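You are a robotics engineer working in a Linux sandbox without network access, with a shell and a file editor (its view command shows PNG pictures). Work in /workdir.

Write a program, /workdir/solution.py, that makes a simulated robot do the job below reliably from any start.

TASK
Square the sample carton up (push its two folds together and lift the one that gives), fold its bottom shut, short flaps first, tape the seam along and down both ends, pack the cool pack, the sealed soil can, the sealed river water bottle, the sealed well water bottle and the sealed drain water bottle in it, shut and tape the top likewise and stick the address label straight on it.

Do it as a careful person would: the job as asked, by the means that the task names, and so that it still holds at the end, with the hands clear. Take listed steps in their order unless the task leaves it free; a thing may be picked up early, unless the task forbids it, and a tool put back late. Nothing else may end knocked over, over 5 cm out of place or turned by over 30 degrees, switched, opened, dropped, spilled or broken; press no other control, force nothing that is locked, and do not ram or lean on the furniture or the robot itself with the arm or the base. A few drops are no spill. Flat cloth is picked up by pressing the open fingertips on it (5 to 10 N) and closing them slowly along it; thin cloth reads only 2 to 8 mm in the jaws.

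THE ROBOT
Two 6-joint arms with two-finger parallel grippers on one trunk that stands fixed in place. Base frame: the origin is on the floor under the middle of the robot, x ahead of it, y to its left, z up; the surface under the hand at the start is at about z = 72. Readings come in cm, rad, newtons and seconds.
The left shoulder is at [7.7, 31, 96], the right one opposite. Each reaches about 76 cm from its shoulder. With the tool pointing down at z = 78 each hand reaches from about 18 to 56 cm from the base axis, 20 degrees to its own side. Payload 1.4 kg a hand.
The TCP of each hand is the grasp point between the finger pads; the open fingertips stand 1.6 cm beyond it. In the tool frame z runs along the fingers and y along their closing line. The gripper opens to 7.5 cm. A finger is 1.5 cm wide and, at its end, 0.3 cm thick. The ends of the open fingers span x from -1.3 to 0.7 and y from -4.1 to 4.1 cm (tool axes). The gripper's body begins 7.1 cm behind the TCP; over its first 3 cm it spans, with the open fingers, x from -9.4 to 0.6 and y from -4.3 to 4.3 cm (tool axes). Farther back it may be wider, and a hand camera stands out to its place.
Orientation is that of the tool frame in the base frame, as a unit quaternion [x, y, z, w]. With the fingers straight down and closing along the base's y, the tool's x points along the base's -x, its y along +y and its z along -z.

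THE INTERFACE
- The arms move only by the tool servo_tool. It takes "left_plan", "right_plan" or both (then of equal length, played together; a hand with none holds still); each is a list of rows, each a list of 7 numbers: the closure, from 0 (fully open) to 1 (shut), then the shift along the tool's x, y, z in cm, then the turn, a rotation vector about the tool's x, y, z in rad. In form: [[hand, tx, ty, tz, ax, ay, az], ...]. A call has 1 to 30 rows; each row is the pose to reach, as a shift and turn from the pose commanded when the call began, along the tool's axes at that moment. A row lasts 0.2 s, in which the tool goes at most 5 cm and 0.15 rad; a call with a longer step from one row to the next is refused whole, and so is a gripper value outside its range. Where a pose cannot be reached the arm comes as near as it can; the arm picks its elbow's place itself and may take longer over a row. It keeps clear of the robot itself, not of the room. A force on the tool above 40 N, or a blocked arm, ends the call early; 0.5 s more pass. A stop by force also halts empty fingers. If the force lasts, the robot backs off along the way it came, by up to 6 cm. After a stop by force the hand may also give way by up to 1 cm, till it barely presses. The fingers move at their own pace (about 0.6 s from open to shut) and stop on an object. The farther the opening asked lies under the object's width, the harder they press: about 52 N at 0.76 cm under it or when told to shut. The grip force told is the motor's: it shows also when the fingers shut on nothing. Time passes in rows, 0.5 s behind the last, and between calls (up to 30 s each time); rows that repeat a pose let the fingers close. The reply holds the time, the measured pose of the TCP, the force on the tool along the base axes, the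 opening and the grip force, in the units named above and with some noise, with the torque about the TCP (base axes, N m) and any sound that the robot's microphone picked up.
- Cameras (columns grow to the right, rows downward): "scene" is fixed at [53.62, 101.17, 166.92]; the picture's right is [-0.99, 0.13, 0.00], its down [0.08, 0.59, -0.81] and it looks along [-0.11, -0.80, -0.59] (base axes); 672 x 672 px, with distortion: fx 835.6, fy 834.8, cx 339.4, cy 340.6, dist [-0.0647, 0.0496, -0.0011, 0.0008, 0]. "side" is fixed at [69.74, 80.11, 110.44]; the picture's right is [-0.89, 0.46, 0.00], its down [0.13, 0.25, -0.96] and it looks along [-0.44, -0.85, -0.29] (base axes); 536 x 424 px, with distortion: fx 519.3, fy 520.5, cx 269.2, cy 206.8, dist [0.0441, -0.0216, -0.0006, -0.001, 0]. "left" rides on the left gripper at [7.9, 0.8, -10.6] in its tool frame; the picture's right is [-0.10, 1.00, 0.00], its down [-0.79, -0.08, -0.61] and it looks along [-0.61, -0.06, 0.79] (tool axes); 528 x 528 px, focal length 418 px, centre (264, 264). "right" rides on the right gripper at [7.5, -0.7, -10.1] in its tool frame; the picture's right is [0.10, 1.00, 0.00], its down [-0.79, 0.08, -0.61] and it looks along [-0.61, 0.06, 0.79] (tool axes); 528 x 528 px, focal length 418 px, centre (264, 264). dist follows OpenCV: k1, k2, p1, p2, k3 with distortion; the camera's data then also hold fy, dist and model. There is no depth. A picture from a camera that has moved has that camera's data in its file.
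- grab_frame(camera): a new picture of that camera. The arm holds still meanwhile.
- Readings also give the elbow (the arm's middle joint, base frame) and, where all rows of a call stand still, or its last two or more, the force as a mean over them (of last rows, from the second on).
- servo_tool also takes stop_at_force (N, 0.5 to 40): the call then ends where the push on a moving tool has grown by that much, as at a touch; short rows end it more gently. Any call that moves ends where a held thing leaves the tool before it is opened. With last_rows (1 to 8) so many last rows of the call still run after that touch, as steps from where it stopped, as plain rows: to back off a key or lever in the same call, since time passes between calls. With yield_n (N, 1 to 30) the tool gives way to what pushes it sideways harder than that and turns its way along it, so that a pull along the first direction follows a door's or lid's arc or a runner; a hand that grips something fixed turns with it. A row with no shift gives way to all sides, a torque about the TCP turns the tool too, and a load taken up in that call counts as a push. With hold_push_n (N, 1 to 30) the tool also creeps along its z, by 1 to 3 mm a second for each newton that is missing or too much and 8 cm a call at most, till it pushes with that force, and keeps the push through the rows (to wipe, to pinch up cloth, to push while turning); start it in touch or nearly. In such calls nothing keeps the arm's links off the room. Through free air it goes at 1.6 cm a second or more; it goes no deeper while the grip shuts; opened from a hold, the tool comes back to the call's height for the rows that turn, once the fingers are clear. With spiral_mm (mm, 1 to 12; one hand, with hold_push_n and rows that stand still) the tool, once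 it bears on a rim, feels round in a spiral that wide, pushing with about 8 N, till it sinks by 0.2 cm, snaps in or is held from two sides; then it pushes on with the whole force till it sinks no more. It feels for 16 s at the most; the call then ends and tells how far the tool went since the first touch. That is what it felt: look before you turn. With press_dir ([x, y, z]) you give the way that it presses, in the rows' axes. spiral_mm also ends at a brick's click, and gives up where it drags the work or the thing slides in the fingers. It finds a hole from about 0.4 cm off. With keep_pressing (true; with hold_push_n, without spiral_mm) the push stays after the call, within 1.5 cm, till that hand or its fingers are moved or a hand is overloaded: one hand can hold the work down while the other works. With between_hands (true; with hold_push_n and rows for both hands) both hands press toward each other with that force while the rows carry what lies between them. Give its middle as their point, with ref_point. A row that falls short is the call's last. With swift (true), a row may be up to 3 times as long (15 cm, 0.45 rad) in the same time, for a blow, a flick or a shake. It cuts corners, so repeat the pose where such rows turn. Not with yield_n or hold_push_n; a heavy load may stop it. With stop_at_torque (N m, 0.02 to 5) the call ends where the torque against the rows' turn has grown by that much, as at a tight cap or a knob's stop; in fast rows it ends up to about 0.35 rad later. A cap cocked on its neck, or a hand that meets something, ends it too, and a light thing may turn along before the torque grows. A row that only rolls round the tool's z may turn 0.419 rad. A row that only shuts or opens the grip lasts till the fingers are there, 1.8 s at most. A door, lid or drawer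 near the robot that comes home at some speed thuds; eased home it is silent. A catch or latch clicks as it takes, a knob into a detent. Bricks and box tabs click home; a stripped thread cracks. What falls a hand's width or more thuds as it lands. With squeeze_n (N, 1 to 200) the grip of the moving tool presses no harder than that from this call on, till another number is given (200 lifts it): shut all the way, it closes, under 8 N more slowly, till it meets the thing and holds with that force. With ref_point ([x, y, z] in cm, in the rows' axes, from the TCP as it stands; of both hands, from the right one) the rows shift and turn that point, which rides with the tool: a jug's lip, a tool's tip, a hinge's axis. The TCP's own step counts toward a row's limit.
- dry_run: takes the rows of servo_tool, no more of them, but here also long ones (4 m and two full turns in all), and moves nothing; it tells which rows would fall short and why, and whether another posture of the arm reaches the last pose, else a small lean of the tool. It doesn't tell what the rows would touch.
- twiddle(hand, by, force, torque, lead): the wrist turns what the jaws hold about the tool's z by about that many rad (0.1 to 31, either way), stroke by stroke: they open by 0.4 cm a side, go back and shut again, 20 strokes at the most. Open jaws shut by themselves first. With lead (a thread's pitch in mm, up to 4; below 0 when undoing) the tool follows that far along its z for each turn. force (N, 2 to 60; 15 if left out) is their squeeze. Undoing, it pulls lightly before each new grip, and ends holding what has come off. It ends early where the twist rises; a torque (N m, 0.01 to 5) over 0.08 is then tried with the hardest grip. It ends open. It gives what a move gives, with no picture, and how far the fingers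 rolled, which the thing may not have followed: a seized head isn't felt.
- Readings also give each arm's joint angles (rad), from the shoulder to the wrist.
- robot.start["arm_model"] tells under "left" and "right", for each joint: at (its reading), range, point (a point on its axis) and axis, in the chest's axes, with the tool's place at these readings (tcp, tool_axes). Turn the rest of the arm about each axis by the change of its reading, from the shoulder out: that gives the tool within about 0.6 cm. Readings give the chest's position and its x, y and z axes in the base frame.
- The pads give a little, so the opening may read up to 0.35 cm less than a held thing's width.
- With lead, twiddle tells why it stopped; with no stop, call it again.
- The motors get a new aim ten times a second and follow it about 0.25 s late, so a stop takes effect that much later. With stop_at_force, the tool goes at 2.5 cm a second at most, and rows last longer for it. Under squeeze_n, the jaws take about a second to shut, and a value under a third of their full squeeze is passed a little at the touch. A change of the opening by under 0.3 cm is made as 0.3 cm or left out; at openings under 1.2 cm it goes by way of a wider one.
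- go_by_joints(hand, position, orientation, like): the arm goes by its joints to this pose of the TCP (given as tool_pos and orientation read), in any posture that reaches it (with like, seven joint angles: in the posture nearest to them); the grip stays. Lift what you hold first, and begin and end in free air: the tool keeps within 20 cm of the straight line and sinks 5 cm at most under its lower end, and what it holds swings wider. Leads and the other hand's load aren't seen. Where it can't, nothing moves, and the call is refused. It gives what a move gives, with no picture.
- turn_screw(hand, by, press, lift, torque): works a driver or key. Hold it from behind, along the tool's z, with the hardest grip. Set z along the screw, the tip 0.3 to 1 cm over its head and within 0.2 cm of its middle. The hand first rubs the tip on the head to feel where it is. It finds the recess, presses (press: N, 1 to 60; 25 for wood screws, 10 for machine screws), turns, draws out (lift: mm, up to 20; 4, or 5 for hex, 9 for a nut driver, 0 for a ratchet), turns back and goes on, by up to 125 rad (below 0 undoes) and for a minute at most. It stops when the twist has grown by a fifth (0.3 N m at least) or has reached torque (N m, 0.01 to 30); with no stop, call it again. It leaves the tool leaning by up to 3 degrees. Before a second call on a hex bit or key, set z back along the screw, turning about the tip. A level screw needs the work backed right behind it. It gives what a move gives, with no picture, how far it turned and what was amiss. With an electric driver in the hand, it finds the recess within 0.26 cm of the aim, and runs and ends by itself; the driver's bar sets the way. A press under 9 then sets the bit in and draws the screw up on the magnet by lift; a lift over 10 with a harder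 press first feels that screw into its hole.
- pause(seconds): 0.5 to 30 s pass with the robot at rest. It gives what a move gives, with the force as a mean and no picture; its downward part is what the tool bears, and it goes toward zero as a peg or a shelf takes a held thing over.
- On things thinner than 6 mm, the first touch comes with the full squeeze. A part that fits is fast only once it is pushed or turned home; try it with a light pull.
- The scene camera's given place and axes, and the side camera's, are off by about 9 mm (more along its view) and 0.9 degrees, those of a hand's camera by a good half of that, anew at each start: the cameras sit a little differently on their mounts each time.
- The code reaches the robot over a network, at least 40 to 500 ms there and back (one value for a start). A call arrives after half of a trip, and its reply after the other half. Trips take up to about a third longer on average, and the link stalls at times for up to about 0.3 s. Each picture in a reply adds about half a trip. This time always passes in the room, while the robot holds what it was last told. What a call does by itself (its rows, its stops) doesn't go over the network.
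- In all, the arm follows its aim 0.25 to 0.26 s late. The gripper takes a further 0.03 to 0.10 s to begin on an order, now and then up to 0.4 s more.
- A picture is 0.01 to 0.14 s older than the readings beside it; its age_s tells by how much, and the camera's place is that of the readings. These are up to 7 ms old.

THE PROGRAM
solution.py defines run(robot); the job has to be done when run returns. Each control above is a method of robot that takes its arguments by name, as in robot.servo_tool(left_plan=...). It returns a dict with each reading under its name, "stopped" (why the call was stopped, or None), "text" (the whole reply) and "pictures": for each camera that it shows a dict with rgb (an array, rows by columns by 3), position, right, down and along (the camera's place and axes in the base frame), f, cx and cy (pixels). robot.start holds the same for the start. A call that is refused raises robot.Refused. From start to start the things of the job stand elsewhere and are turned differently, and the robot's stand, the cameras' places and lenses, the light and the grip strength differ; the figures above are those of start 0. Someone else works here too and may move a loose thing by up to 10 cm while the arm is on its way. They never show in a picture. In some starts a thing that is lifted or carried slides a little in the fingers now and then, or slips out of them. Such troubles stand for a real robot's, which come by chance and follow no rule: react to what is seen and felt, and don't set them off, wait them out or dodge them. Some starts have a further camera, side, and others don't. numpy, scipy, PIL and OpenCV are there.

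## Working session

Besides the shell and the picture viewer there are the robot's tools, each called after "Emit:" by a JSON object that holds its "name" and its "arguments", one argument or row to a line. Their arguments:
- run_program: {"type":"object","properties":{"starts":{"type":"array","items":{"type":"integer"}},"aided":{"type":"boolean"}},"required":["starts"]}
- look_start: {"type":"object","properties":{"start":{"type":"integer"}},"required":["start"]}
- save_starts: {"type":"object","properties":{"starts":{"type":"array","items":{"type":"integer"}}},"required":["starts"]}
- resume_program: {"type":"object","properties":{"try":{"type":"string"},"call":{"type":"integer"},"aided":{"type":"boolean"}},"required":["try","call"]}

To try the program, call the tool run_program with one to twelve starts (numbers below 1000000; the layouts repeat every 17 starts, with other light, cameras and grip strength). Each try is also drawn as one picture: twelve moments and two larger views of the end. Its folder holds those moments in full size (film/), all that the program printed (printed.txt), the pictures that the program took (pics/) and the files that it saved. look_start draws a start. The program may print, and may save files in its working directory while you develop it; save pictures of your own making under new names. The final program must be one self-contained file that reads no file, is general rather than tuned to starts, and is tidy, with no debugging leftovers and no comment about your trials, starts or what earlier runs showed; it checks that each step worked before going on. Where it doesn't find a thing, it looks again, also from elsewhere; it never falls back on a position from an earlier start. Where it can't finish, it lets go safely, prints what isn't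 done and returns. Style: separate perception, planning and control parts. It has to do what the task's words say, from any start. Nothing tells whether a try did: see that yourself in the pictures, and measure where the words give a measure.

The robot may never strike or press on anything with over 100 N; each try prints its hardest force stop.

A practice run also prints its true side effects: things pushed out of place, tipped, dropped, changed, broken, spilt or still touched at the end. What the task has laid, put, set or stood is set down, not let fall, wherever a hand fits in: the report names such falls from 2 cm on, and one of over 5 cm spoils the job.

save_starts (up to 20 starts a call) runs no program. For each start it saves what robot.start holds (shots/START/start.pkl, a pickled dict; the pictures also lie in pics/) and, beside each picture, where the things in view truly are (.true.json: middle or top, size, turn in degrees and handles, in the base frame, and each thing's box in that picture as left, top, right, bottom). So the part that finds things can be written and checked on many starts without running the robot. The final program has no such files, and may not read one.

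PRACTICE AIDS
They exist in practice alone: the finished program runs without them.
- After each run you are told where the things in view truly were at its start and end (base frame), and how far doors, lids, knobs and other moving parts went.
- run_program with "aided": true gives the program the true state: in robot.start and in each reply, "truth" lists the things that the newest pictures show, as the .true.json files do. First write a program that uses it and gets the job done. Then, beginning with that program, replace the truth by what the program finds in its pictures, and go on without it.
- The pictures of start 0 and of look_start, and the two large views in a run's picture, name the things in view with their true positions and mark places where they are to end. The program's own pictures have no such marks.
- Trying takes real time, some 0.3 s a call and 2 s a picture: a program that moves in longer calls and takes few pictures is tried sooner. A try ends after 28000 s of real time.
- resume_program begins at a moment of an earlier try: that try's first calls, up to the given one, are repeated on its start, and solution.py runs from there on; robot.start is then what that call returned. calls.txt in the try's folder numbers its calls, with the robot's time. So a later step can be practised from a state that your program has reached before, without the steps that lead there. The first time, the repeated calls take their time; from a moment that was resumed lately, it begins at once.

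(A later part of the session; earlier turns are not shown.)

```bash
cd /workdir; ls; wc -l src/*; cat dev/build
```

```text
dev
pics
runs
shots
solution.py
src
start0
tmp
  219 src/a_geometry.py
  128 src/b_robot.py
  249 src/b_things.py
  182 src/c_control.py
  383 src/d_perception.py
  168 src/e_planning.py
  238 src/f_motions.py
  155 src/g_layout.py
  123 src/j_job.py
 1845 total
#!/bin/bash
# builds dev/sol.py from src; "build final" also writes solution.py
cat /workdir/src/[a-z]_*.py > /workdir/dev/sol.py
if [ "$1" = final ]; then cp /workdir/dev/sol.py /workdir/solution.py; else cp /workdir/dev/stub.py /workdir/solution.py; fi
python3 -m py_compile /workdir/dev/sol.py
```

```bash
cd /workdir; cat src/a_geometry.py src/b_robot.py
```

```text
"""Erect, tape, pack, close and label the sample carton with two soft arms.

The program has five parts: geometry, models (robot and things), control, perception and planning,
followed by the job itself. Lengths are in cm and forces in N. Joint angles are in rad, all other
angles in degrees.
"""
import itertools
import math

import cv2
import numpy as np
from scipy.optimize import least_squares
from scipy.sparse.csgraph import dijkstra
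from scipy.spatial.transform import Rotation

# =====================================================================================================
# Geometry
# =====================================================================================================

X, Y, Z = np.eye(3)
ZERO = np.zeros(3)
TABLE_Z = 72.0
LEFT, RIGHT = 'left', 'right'
HANDS = (LEFT, RIGHT)
OTHER = {LEFT: RIGHT, RIGHT: LEFT}


class Setback(Exception):
    """A step did not work out."""


def norm(v):
    return np.linalg.norm(v, axis=-1)


def unit(v):
    v = np.asarray(v, float)
    return v / norm(v)[..., None]


def sin(degrees):
    return np.sin(np.radians(degrees))


def cos(degrees):
    return np.cos(np.radians(degrees))


def wrap(degrees, period=360):
    return (degrees + period / 2) % period - period / 2


def heading(degrees):
    """The level unit vector of a compass direction."""
    return np.stack([cos(degrees), sin(degrees), 0 * cos(degrees)], -1)


def bearing(v):
    return np.degrees(np.arctan2(v[..., 1], v[..., 0]))


def spin(axis, radians):
    """Rotation matrices about coordinate axis 0, 1 or 2, for any array of angles."""
    c, s = np.cos(radians), np.sin(radians)
    i, j = (axis + 1) % 3, (axis + 2) % 3
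    out = np.zeros(np.shape(radians) + (3, 3))
    out[..., axis, axis] = 1
    out[..., i, i], out[..., i, j], out[..., j, i], out[..., j, j] = c, -s, s, c
    return out


def turn(axis, degrees):
    return from_rotvec(np.asarray(axis, float) * math.radians(degrees))


def from_rotvec(v):
    return Rotation.from_rotvec(v).as_matrix()


def to_rotvec(rot):
    return Rotation.from_matrix(rot).as_rotvec()


def apply(rot, v):
    return (rot @ np.asarray(v, float)[..., None])[..., 0]


def aim(head, dip, roll=0):
    """Tool orientation: fingers point to `head`, `dip` below level; unrolled, they close level."""
    return spin(2, np.radians(head)) @ spin(1, np.radians(90 + np.asarray(dip))) @ spin(2, np.radians(roll))


def grid(*axes):
    return np.array(list(itertools.product(*axes)), float)


class Place:
    """A position and direction on the table, with level axes u and v."""

    def __init__(self, x=0.0, y=0.0, yaw=0.0):
        self.origin = np.array([x, y, TABLE_Z], float)
        self.yaw = float(yaw)
        self.rot = spin(2, math.radians(yaw))
        self.u, self.v = self.rot[:, 0], self.rot[:, 1]

    @property
    def numbers(self):
        return np.array([*self.origin[:2], self.yaw])

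    def at(self, u, v=0.0, height=0.0):
        return self.origin + u * self.u + v * self.v + height * Z

    def world(self, points):
        return self.origin + np.asarray(points, float) @ self.rot.T

    def local(self, points):
        return (np.asarray(points, float) - self.origin) @ self.rot

    def aim(self, head, dip, roll=0):
        return aim(self.yaw + head, dip, roll)

    def moved(self, u=0.0, v=0.0, yaw=0.0):
        return Place(*self.at(u, v)[:2], self.yaw + yaw)

    def toward(self, other, share):
        step = other.numbers - self.numbers
        return Place(*(self.numbers + share * np.array([step[0], step[1], wrap(step[2])])))

    def distance(self, other):
        return float(norm(self.origin - other.origin))


class Solid:
    """A block, whose upright edges may be rounded by `radius`; an obstacle for the arms."""

    def __init__(self, centre, half, rot=np.eye(3), radius=0.0):
        self.centre, self.half = np.array(centre, float), np.array(half, float)
        self.rot, self.radius = rot, radius

    @classmethod
    def on(cls, place, us, vs, heights, radius=0.0):
        """The block that spans these ranges in a place's axes."""
        spans = np.array([us, vs, heights], float)
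        return cls(place.world(spans.mean(1)), np.ptp(spans, axis=1) / 2, place.rot, radius)

    @classmethod
    def post(cls, x, y, radius, bottom, top):
        return cls([x, y, (bottom + top) / 2], [0, 0, (top - bottom) / 2], radius=radius)

    def distance(self, points):
        d = np.abs((points - self.centre) @ self.rot) - self.half
        a, b, up = d[..., 0], d[..., 1], d[..., 2]
        out = np.hypot(np.maximum(a, 0), np.maximum(b, 0)) + np.minimum(np.maximum(a, b), 0) - self.radius
        return np.hypot(np.maximum(out, 0), np.maximum(up, 0)) + np.minimum(np.maximum(out, up), 0)


def clearance(centres, radii, solids):
    """Least distance of sets of spheres (..., n, 3) from the solids."""
    least = np.full(centres.shape[:-2], 99.0)
    for solid in solids:
        least = np.minimum(least, (solid.distance(centres) - radii).min(-1))
    return least


def separation(centres, radii, other_centres, other_radii):
    """Least distance between two sets of spheres."""
    squares = ((centres ** 2).sum(-1)[..., :, None] + (other_centres ** 2).sum(-1)[..., None, :]
               - 2 * centres @ np.swapaxes(other_centres, -1, -2))
    return (np.sqrt(np.maximum(squares, 0)) - radii[:, None] - other_radii).min((-1, -2))


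TIP = np.array([0.1, 0.0, 1.6])          # the shut fingertips in the tool frame


class Target:
    """A pose of the TCP with the finger gap (None: as it is) and the wrench to exert there."""

    def __init__(self, pos, rot, gap=None, wrench=np.zeros(6)):
        self.pos, self.rot, self.gap, self.wrench = np.array(pos, float), rot, gap, wrench

    @classmethod
    def tip(cls, point, rot, gap=None, offset=TIP):
        """The pose that brings a point of the tool, by default the fingertips, to `point`."""
        return cls(np.asarray(point, float) - rot @ offset, rot, gap)

    def point(self, offset=TIP):
        return self.pos + self.rot @ offset

    def shifted(self, shift):
        return Target(self.pos + shift, self.rot, self.gap, self.wrench)

    def raised(self, height):
        return self.shifted(height * Z)

    def backed(self, distance):
        return self.shifted(-distance * self.rot[:, 2])

    def opened(self, gap):
        return Target(self.pos, self.rot, gap, self.wrench)

    def slack(self):
        return Target(self.pos, self.rot, self.gap)

    def pushing(self, force, moment=ZERO, at=TIP):
        """The same pose, exerting `force` at a point of the tool and `moment` (N m)."""
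        return Target(self.pos, self.rot, self.gap, np.r_[force, np.cross(self.rot @ at / 100, force) + moment])

    def carried(self, source, goal):
        """This pose after what it holds has gone from one place to another."""
        change = goal.rot @ source.rot.T
        wrench = np.r_[change @ self.wrench[:3], change @ self.wrench[3:]]
        return Target(goal.world(source.local(self.pos)), change @ self.rot, self.gap, wrench)

    def toward(self, other, share):
        rot = self.rot @ from_rotvec(share * to_rotvec(self.rot.T @ other.rot))
        return Target(self.pos + share * (other.pos - self.pos), rot, self.gap + share * (other.gap - self.gap),
                      self.wrench + share * (other.wrench - self.wrench))


# =====================================================================================================
# Model of the robot
# =====================================================================================================

JOINT_LOW = np.array([-2.583, -1.536, 0.035, -1.536, 0.035, -2.059])
JOINT_HIGH = np.array([3.019, 2.059, 3.054, 1.536, 3.107, 2.059])
STIFFNESS = np.array([80, 80, 80, 10, 10, 10.0])                    # N m / rad
STICTION = np.radians([0.3, 0.55, 0.5, 0.35, 0.5, 0.45])            # how far a moving joint trails
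FLEX = np.array([1, 1, 1, 3, 3, 3]) / 1000                          # rad / N m, unseen by the motors
PLAY = np.array([2.6, 2.6, 2.6, 2, 4.5, 4.5]) / 1000                # rad to either side, unseen too
UPPER_ARM, FOREARM, WRIST = 26.4, np.array([24.5, 0, 6.0]), 7.4
TCP = np.array([4.4, 0, 16.63])                                     # from the wrist, in tool axes
FULL_GAP = 7.5

# Spheres that cover the hand: x, y, z, radius. A finger's y counts from its pad.
FINGER = np.array([
    [0.1, 0.2, 1.15, 0.5], [-0.1, 0.3, 0.2, 0.75], [-1.4, 0.3, -0.3, 0.6], [-0.3, 0.5, -1.2, 1.0],
    [-2.4, 0.5, -1.4, 0.9], [-0.6, 0.9, -2.9, 1.4], [-3.0, 0.8, -3.0, 1.3], [-5.2, 0.8, -3.4, 1.1],
    [-7.3, 1.0, -4.4, 1.1], [-0.8, 1.4, -5.0, 1.7], [-3.5, 1.4, -5.0, 1.7], [-6.2, 1.4, -5.4, 1.6],
    [-8.4, 1.5, -5.2, 1.3], [-0.9, 2.0, -6.6, 1.7], [-8.0, 2.0, -6.4, 1.6]])
PALM = np.array([[x, y, -7.6, 1.9] for x in (-1, -4.4, -7.8) for y in (-3, 0, 3)] + [
    [-8, 0, -10.3, 2], [-4.4, 0, -11, 3.1], [-4.4, 0, -14, 3.1], [-4.4, 0, -17, 3.3],
    [1, 0, -12.2, 0.9], [4.5, 0, -12.2, 0.9], [8.2, 0, -12, 1.9]])
HAND = np.vstack([FINGER, FINGER * [1, -1, 1, 1], PALM])
HAND_SIDE = np.r_[np.ones(len(FINGER)), -np.ones(len(FINGER)), np.zeros(len(PALM))]
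RADII = np.r_[HAND[:, 3], 3.3, 3.3, 3.5, 4.0, [3.2] * 5, 4.5, [3.3] * 4]
FROM_TIP = np.r_[norm(HAND[:, :3] - TIP), np.full(len(RADII) - len(HAND), 20.0)]

BEAM = Solid([3.8, 0, 82.4], [11.9, 43.3, 2.6])
TRUNK = [BEAM, Solid.post(0, 0, 6.5, 0, 85), Solid.post(-3.5, 0, 2.5, 85, 170)]
SHOULDERS = [Solid.post(6, y, 4.5, 85, 99) for y in (30, -30)]


def hand_spheres(pos, rot, gap):
    local = HAND[:, :3] + np.asarray(gap, float)[..., None, None] / 2 * HAND_SIDE[:, None] * Y
    return pos[..., None, :] + local @ np.swapaxes(rot, -1, -2)


class Arm:
    """Kinematics of one arm. Methods take single postures or arrays of them."""

    def __init__(self, side):
        self.sign = -1 if side == LEFT else 1
        self.base = np.array([6.0, -30.0 * self.sign, 96.0])
        self.offset = np.zeros(6)            # true joint angles less their readings

    def chain(self, q):
        """Points on the six joint axes, the axes, the forearm's axes and the tool's."""
        yaw = spin(2, self.sign * q[..., 0])
        shoulder = self.base + 2 * yaw[..., 0]
        elbow = shoulder + UPPER_ARM * (yaw @ spin(1, q[..., 1]))[..., 2]
        forearm = yaw @ spin(1, q[..., 1] + q[..., 2] - math.pi / 2)
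        knuckle = elbow + forearm @ FOREARM
        link = forearm @ spin(1, q[..., 3])
        wrist = knuckle + WRIST * link[..., 0]
        tool = (link @ spin(2, self.sign * (math.pi / 2 - q[..., 4])) @ spin(0, self.sign * q[..., 5])
                @ spin(1, math.pi / 2))
        points = np.stack([self.base + 0 * wrist, shoulder, elbow, knuckle, wrist, wrist], -2)
        axes = np.stack([self.sign * yaw[..., 2], yaw[..., 1], yaw[..., 1], yaw[..., 1],
                         -self.sign * link[..., 2], self.sign * tool[..., 2]], -2)
        return points, axes, forearm, tool

    def pose(self, q):
        points, _, _, tool = self.chain(q)
        return points[..., 5, :] + tool @ TCP, tool

    def solve(self, pos, rot):
        """Joint angles for a pose, and how far (rad) they keep from the arm's limits."""
        d = pos - rot @ TCP - self.base
        yaw = np.arctan2(d[..., 1], d[..., 0])
        out = heading(np.degrees(yaw))
        x, y, z = (np.broadcast_to(rot[..., i], d.shape) for i in range(3))
        sideways = np.arcsin(np.clip((z * np.cross(Z, out)).sum(-1), -1, 1))
        dip = np.arctan2(-z[..., 2], (z * out).sum(-1))
        radial = np.hypot(d[..., 0], d[..., 1]) - 2 - WRIST * np.cos(dip)
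        rise = d[..., 2] + WRIST * np.sin(dip)
        span, length = np.hypot(radial, rise), norm(FOREARM)
        bend = np.arccos(np.clip((span ** 2 - UPPER_ARM ** 2 - length ** 2) / (2 * UPPER_ARM * length), -1, 1))
        lift = np.arctan2(radial, rise) - np.arctan2(length * np.sin(bend), UPPER_ARM + length * np.cos(bend))
        elbow = bend + math.atan2(FOREARM[2], FOREARM[0])
        up = out * np.sin(dip)[..., None] + Z * np.cos(dip)[..., None]
        roll = np.arctan2((y * up).sum(-1), -(x * up).sum(-1))
        pitch = wrap(dip - lift - elbow + math.pi / 2, 2 * math.pi)
        q = np.stack([self.sign * yaw, lift, elbow, pitch, math.pi / 2 - self.sign * sideways,
                      self.sign * roll], -1)
        return q, np.minimum(self.leeway(q), (UPPER_ARM + length - span) / 10)

    def leeway(self, q):
        reading = q - self.offset
        return np.minimum(reading - JOINT_LOW, JOINT_HIGH - reading).min(-1)

    def torques(self, q, wrench):
        """Joint torques (N m) that exert a wrench at the TCP."""
        points, axes, _, tool = self.chain(q)
        lever = ((points[..., 5, :] + tool @ TCP)[..., None, :] - points) / 100
        return (axes * (np.cross(lever, wrench[..., None, :3]) + wrench[..., None, 3:])).sum(-1)

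    def weight_torques(self, q):
        """Joint torques (N m) that bear the arm's own weight."""
        points, axes, _, tool = self.chain(q)
        shoulder, elbow, knuckle, wrist = (points[..., i, :] for i in range(1, 5))
        links = ((12.0, (shoulder + elbow) / 2, 2), (8.5, (elbow + knuckle) / 2, 3),
                 (4.5, (knuckle + wrist) / 2, 4), (9.0, wrist + 5 * tool[..., 2], 6))
        return sum(weight * (axes * np.cross(centre[..., None, :] - points, Z / 100)).sum(-1)
                   * (np.arange(6) < bearers) for weight, centre, bearers in links)

    def bending(self, q, wrench, drag):
        """True joint angles less their readings, in this posture and under this wrench."""
        torques = self.weight_torques(q) + self.torques(q, wrench)
        return self.offset - FLEX * torques - PLAY * np.tanh(torques / 0.12 + drag * [3, 0, 0, 0, 0, 0])

    def spheres(self, q, gap=0.0):
        """Centres of the spheres that cover the hand and the arm; RADII has their sizes."""
        points, axes, forearm, tool = self.chain(q)
        shoulder, elbow, knuckle, wrist = (points[..., i, :] for i in range(1, 5))
        up, crook = -self.sign * axes[..., 4, :], elbow + FOREARM[2] * forearm[..., 2]
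        links = ([wrist + 3.5 * up, wrist + 6.5 * up, (wrist + knuckle) / 2 + 2 * up]
                 + [knuckle + (crook - knuckle) * t for t in np.arange(6) / 5]
                 + [elbow + (shoulder - elbow) * t for t in np.arange(5) / 5])
        return np.concatenate([hand_spheres(wrist + tool @ TCP, tool, gap), np.stack(links, -2)], -2)


def trunk_clearance(spheres):
    outer = len(HAND) + 6
    return np.minimum(clearance(spheres, RADII, TRUNK),
                      clearance(spheres[..., :outer, :], RADII[:outer], SHOULDERS))
```

```bash
cd /workdir; cat src/b_things.py
```

```text
# =====================================================================================================
# Models of the things
# =====================================================================================================

# Classes of pixels. HIDDEN is whatever the robot covers or the picture doesn't hold.
PLAIN, TABLE, CARD, RED, GREEN, BLUE, AZURE, DARK, PALE, HIDDEN = range(10)
SEEN, DULL = frozenset(range(HIDDEN)), frozenset((PLAIN, DARK))
CORNERS = grid(*[(-1, 1)] * 3)


def cuboid(us, vs, heights):
    return grid(us, vs, heights)


def drum(u, v, radius, heights):
    rim = radius * heading(np.arange(0, 360, 22.5)) + [u, v, 0]
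    return np.vstack([rim + height * Z for height in heights])


def patch(us, vs, height, step=2.0):
    return grid(*(np.linspace(*span, 1 + math.ceil(np.ptp(span) / step)) for span in (us, vs)), [height])


def ring(u, v, radii, height):
    return np.vstack([radius * heading(np.arange(0, 360, 45) + 22.5 * i) + [u, v, height]
                      for i, radius in enumerate(radii)])


def border(us, vs, height, step=3.0):
    return np.vstack([patch(us, (v, v), height, step) for v in vs] + [patch((u, u), vs, height, step) for u in us])


class Thing:
    """A rigid thing on the table.

    pattern: groups of (points, the classes seen there), by which it is searched for.
    outlines: (convex pieces, their classes, the classes beside them), by which it is measured.
    blocks: (u range, v range, heights, rounding) that it fills.
    period: the turn that brings it onto itself; 0 if it is round.
    """

    def __init__(self, name, pattern, outlines, blocks, period):
        self.name, self.pattern, self.outlines, self.blocks, self.period = name, pattern, outlines, blocks, period
        self.radius = max(math.hypot(np.abs(us).max(), np.abs(vs).max()) + extra for us, vs, _, extra in blocks)
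        self.place = None

    def solids(self, place=None):
        return [Solid.on(place or self.place, *block) for block in self.blocks]


class Item(Thing):
    """A thing to pack; the fingertips take it `grip_height` over its foot, where it is `width` wide."""

    def __init__(self, name, pattern, outlines, block, period, width, grip_height, weight):
        super().__init__(name, pattern, outlines, [block], period)
        self.width, self.grip_height, self.weight = width, grip_height, weight
        self.height = block[2][1]


def make_bottle(name, colour):
    pattern = [(ring(0, 0, (0.5, 1.0), 7.2), {colour}), (ring(0, 0, (2.9, 3.4), 7.2), SEEN - {colour})]
    outlines = [([drum(0, 0, 1.53, (6.15, 7.6))], {colour}, SEEN - {colour, DARK})]
    return Item(name, pattern, outlines, ((0, 0), (0, 0), (0, 7.6), 1.95), 0, 3.0, 6.1, 0.8)


def make_can():
    pattern = [(ring(0, 0, (0.8, 1.5, 2.1), 3.2), {PALE}), (ring(0, 0, (4.0, 4.6), 3.2), {TABLE})]
    outlines = [([drum(0, 0, 2.7, (0, 3.2))], SEEN - {TABLE}, {TABLE})]
    return Item('soil can', pattern, outlines, ((0, 0), (0, 0), (0, 3.2), 2.7), 0, 5.4, 1.0, 1.0)


def make_cool_pack():
    pattern = [(patch((-4, 4), (-1.9, 1.9), 2.4, 1.3), {AZURE}),
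               (border((-6.2, 6.2), (-3.9, 3.9), 2.0), SEEN - {AZURE})]
    outlines = [([cuboid((-4.7, 4.7), (-2.3, 2.3), (0, 2.4)), cuboid((-4.9, 4.9), (-2.6, 2.6), (0.5, 1.9))],
                 {AZURE}, {TABLE})]
    return Item('cool pack', pattern, outlines, ((-5.8, 5.8), (-2.6, 2.6), (0, 2.4), 0), 180, 5.2, 0.5, 1.3)


class Table:
    """The table top. A wall stands behind it, and other furniture may stand at its sides."""

    def __init__(self, place, half):
        self.place, self.half = place, half

    def inset(self, points):
        """How far points lie within the top's edges."""
        return (self.half - np.abs(self.place.local(points)[..., :2])).min(-1)

    def surroundings(self):
        depth, width = self.half
        return [Solid.on(self.place, (depth + 3, depth + 60), (-200, 200), (-70, 150))] + [
            Solid.on(self.place, (8 - depth, depth + 3), (side * (width + 9), side * (width + 90)), (-70, 14))
            for side in (-1, 1)]


class Leaflet(Thing):
    """The instruction card; it faces along -v and leans back."""

    WIDTH, FOOT, HEIGHT, LEAN = 21.0, 9.65, 26.5, 30

    def __init__(self):
        def face(us, height):
            v = height * sin(self.LEAN) / cos(self.LEAN) - self.FOOT
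            return patch(us, (v, v), height, 4.0)

        across = -self.WIDTH, self.WIDTH
        pattern = [(face((-19, 19), height), {PALE, CARD, PLAIN}) for height in (2.0, 10.0, 20.0)] + [
            (patch((-19, 19), (-11.5, -11.5), 0.0, 4.0), {TABLE}),
            (np.vstack([patch((u, u), (-10, 2), 0.0, 3.0) for u in (-23, 23)]), {TABLE})]
        pieces = [np.vstack([face(across, height)[[0, -1]] for height in (0, self.HEIGHT)]),
                  cuboid(across, (-self.FOOT, self.FOOT), (0.2,))]
        super().__init__('leaflet', pattern, [(pieces, {PALE, PLAIN}, {TABLE})],
                         [(across, (-self.FOOT, self.FOOT), (0, 0.4), 0), (across, (2, 7), (0, 19), 0)], 360)

    def solids(self, place=None):
        place, slope = place or self.place, self.HEIGHT / cos(self.LEAN) / 2
        rot = place.rot @ spin(0, math.radians(-self.LEAN))
        face = Solid(place.at(0, -self.FOOT) + rot @ [0, 0.3, slope], [self.WIDTH, 0.3, slope], rot)
        return super().solids(place) + [face]


LABEL_HEIGHT, LABEL_LENGTH = 7.5, 11.4


def make_feeder():
    """The feeder, placed by its label: the label's free end points along -v."""
    pattern = [(patch((-3, 3), (-5, 3), LABEL_HEIGHT), {PALE}),
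               (patch((-3, 3), (4.7, 4.7), LABEL_HEIGHT), {BLUE, AZURE}),
               (np.vstack([patch((u, u), (0, 7), LABEL_HEIGHT) for u in (-4.9, 4.9)]), DULL),
               (patch((-3, 3), (7.2, 7.2), LABEL_HEIGHT), DULL)]
    outlines = [([cuboid((-3.8, 3.8), (-5.7, 5.7), (LABEL_HEIGHT,))], {PALE, BLUE, AZURE}, DULL | {TABLE})]
    return Thing('address label', pattern, outlines, [((-6, 6), (-3.3, 8.5), (0, 7.5), 0)], 360)


GUN_MID = 2.9                                                       # height of the lying gun's middle plane
ROLLER, ROLL = np.array([14.15, -5.05, 0.0]), np.array([3.3, 0.9, 0.0])
ROLLER_RADIUS = 1.2
GUN_SPHERES = np.array(
    [[u, -1.7, 0, 1.9] for u in (-14, -11, -8, -5)]
    + [[*(ROLL + 3.2 * heading(angle) + side * Z), 2.3] for angle in range(0, 360, 45) for side in (-1, 1)]
    + [[u, v, side, 1.5] for u, v in (ROLLER[:2], (12.8, -3.2), (10.5, -3)) for side in (-1.6, 1.6)])


def make_gun():
    """The tape gun on its side; u runs from the handle to the head."""
    pattern = [(ring(*ROLL[:2], (1.5, 3.0), 5.3), {RED}), (ring(*ROLL[:2], (4.5, 4.7), 5.3), {CARD}),
               (patch((-14, -4.5), (-1.7, -1.7), 4.2, 1.0), {RED}), (ring(*ROLLER[:2], (0.5,), 5.0), DULL),
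               (np.vstack([ring(*ROLLER[:2], (2.6,), 4.0)[[0, 6, 7]], ring(*ROLL[:2], (7.0,), 4.0)[1:4]]), {TABLE})]
    outlines = [([drum(*ROLL[:2], 3.75, (5.3,))], {RED}, {CARD}),
                ([cuboid((-15.2, -3.5), (-2.7, -0.7), (1.5, 4.3))], {RED}, {TABLE}),
                ([drum(*ROLL[:2], 5.35, (0.5, 5.3))], {CARD}, {TABLE}),
                ([drum(*ROLLER[:2], ROLLER_RADIUS, (0.4, 5.4))], DULL, {TABLE})]
    blocks = [((-15.4, -2), (-2.8, -0.6), (0, 4.5), 0), ((3.3, 3.3), (0.9, 0.9), (0, 5.8), 5.35),
              ((8, 15.4), (-6.3, -1.5), (0, 5.6), 0)]
    return Thing('tape gun', pattern, outlines, blocks, 360)


HALF_LENGTH, HALF_WIDTH, BOARD = 11.7, 8.18, 0.36                   # of the walls' middle planes
FLAP, LONG_HINGE, SHORT_HINGE = 8.05, 5.07, 4.7                     # hinges: from the walls' middle
FLAT_ENDS, FLAT_SIDE = (-11.55, 27.6), LONG_HINGE + FLAP


def make_flat_carton():
    """The flat carton, placed by its lower long wall: folds at u = FLAT_ENDS, bottom flaps along -v."""
    inner = (FLAT_ENDS[0] + 1.5, FLAT_ENDS[1] - 1.5), (1.5 - FLAT_SIDE, FLAT_SIDE - 1.5)
    outer = (FLAT_ENDS[0] - 1.5, FLAT_ENDS[1] + 1.5), (-1.5 - FLAT_SIDE, FLAT_SIDE + 1.5)
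    pattern = [(border(*inner, 1.0, 4.0), {CARD}), (border(*outer, 0.5, 4.0), SEEN - {CARD})]
    pieces = [cuboid(FLAT_ENDS, (-LONG_HINGE, LONG_HINGE), (0, 0.7)),
              cuboid((-11.3, 11.3), (-FLAT_SIDE, FLAT_SIDE), (0, 0.36)),
              cuboid((4.7, 27.3), (-FLAT_SIDE, FLAT_SIDE), (0.9, 1.25)),
              cuboid((-11.3, 27.3), (-12.75, 12.75), (0.4, 0.8))]
    blocks = [(FLAT_ENDS, (-FLAT_SIDE, FLAT_SIDE), (0, 1.3), 0)]
    return Thing('carton', pattern, [(pieces, {CARD}, {TABLE, PLAIN, PALE})], blocks, 360)


RIGHT_END, FAR_SIDE, LEFT_END, NEAR_SIDE = SIDES = (0, 90, 180, 270)        # the walls, by the way they face


def panel(middle, along, normal, rise, low, high):
    """A sheet of board that reaches `along` to both sides and from low to high in the direction `rise`."""
    return Solid(middle + (low + high) / 2 * rise, [norm(along), BOARD / 2, (high - low) / 2],
                 np.array([unit(along), normal, rise]).T)


class Box:
    """The opened carton. It lies on a long wall, stands on its lower flaps or stands on its shut bottom."""

    name = 'carton'

    def __init__(self, place, shear, lying=False, on_flaps=True):
        self.place, self.shear, self.lying, self.on_flaps = place, shear, lying, on_flaps
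        self.angles = dict.fromkeys(SIDES, 0.0)                     # of the upper flaps; 90 is shut

    @property
    def middle(self):
        """The height of the walls' middle."""
        return FLAT_SIDE if self.on_flaps else LONG_HINGE + BOARD / 2

    @property
    def top(self):
        """The height of the upper face when it is shut."""
        return self.middle + LONG_HINGE + BOARD / 2

    @property
    def numbers(self):
        return np.array([*self.place.numbers, self.shear, *self.angles.values()])

    def like(self, numbers):
        box = Box(Place(*numbers[:3]), numbers[3], self.lying, self.on_flaps)
        box.angles = dict(zip(SIDES, numbers[4:]))
        return box

    def at(self, place=None, shear=None, angles=None):
        return self.like([*(place or self.place).numbers, shear or self.shear, *(angles or self.angles.values())])

    def upright(self):
        return Box(self.place, self.shear, on_flaps=False)

    def panels(self):
        """The walls, with the lower flaps, and the upper flaps."""
        a, b, panels = HALF_LENGTH * X, HALF_WIDTH * heading(self.shear), []
        for side, middle, along in zip(SIDES, (a, b, -a, -b), (b, -a, -b, a)):
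            hinge, out, angle = LONG_HINGE if side % 180 else SHORT_HINGE, np.cross(unit(along), Z), self.angles[side]
            panels += [panel(middle, along, out, Z, -hinge - (FLAP if self.on_flaps else BOARD / 2), hinge),
                       panel(middle + hinge * Z, along - 0.35 * unit(along), cos(angle) * out + sin(angle) * Z,
                             cos(angle) * Z - sin(angle) * out, 0, FLAP)]
        if not self.on_flaps:
            panels.append(panel(-LONG_HINGE * Z, a, Z, Y, -HALF_WIDTH, HALF_WIDTH))
        rot = self.place.rot @ spin(0, math.pi / 2 * self.lying)
        centre = self.place.origin + (rot @ b + BOARD / 2 * Z if self.lying else self.middle * Z)
        return [Solid(centre + rot @ solid.centre, solid.half, rot @ solid.rot) for solid in panels]

    def pieces(self):
        return [solid.centre + (CORNERS * solid.half) @ solid.rot.T for solid in self.panels()]

    def solids(self):
        corners = self.place.local(np.vstack(self.pieces()))
        return [Solid.on(self.place, *np.c_[corners.min(0), corners.max(0)])]

    def on_flap(self, side, angle, radius, along=0.0, proud=0.0):
        """A point on an upper flap at this angle, and the way that folds the flap further."""
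        out = heading(self.place.yaw + side)
        half, hinge = (HALF_WIDTH, LONG_HINGE) if side % 180 else (HALF_LENGTH, SHORT_HINGE)
        push = -cos(angle) * out - sin(angle) * Z
        return (self.place.at(0, 0, self.middle + hinge) + half * out + along * np.cross(Z, out)
                + radius * (cos(angle) * Z - sin(angle) * out) - proud * push), push
```

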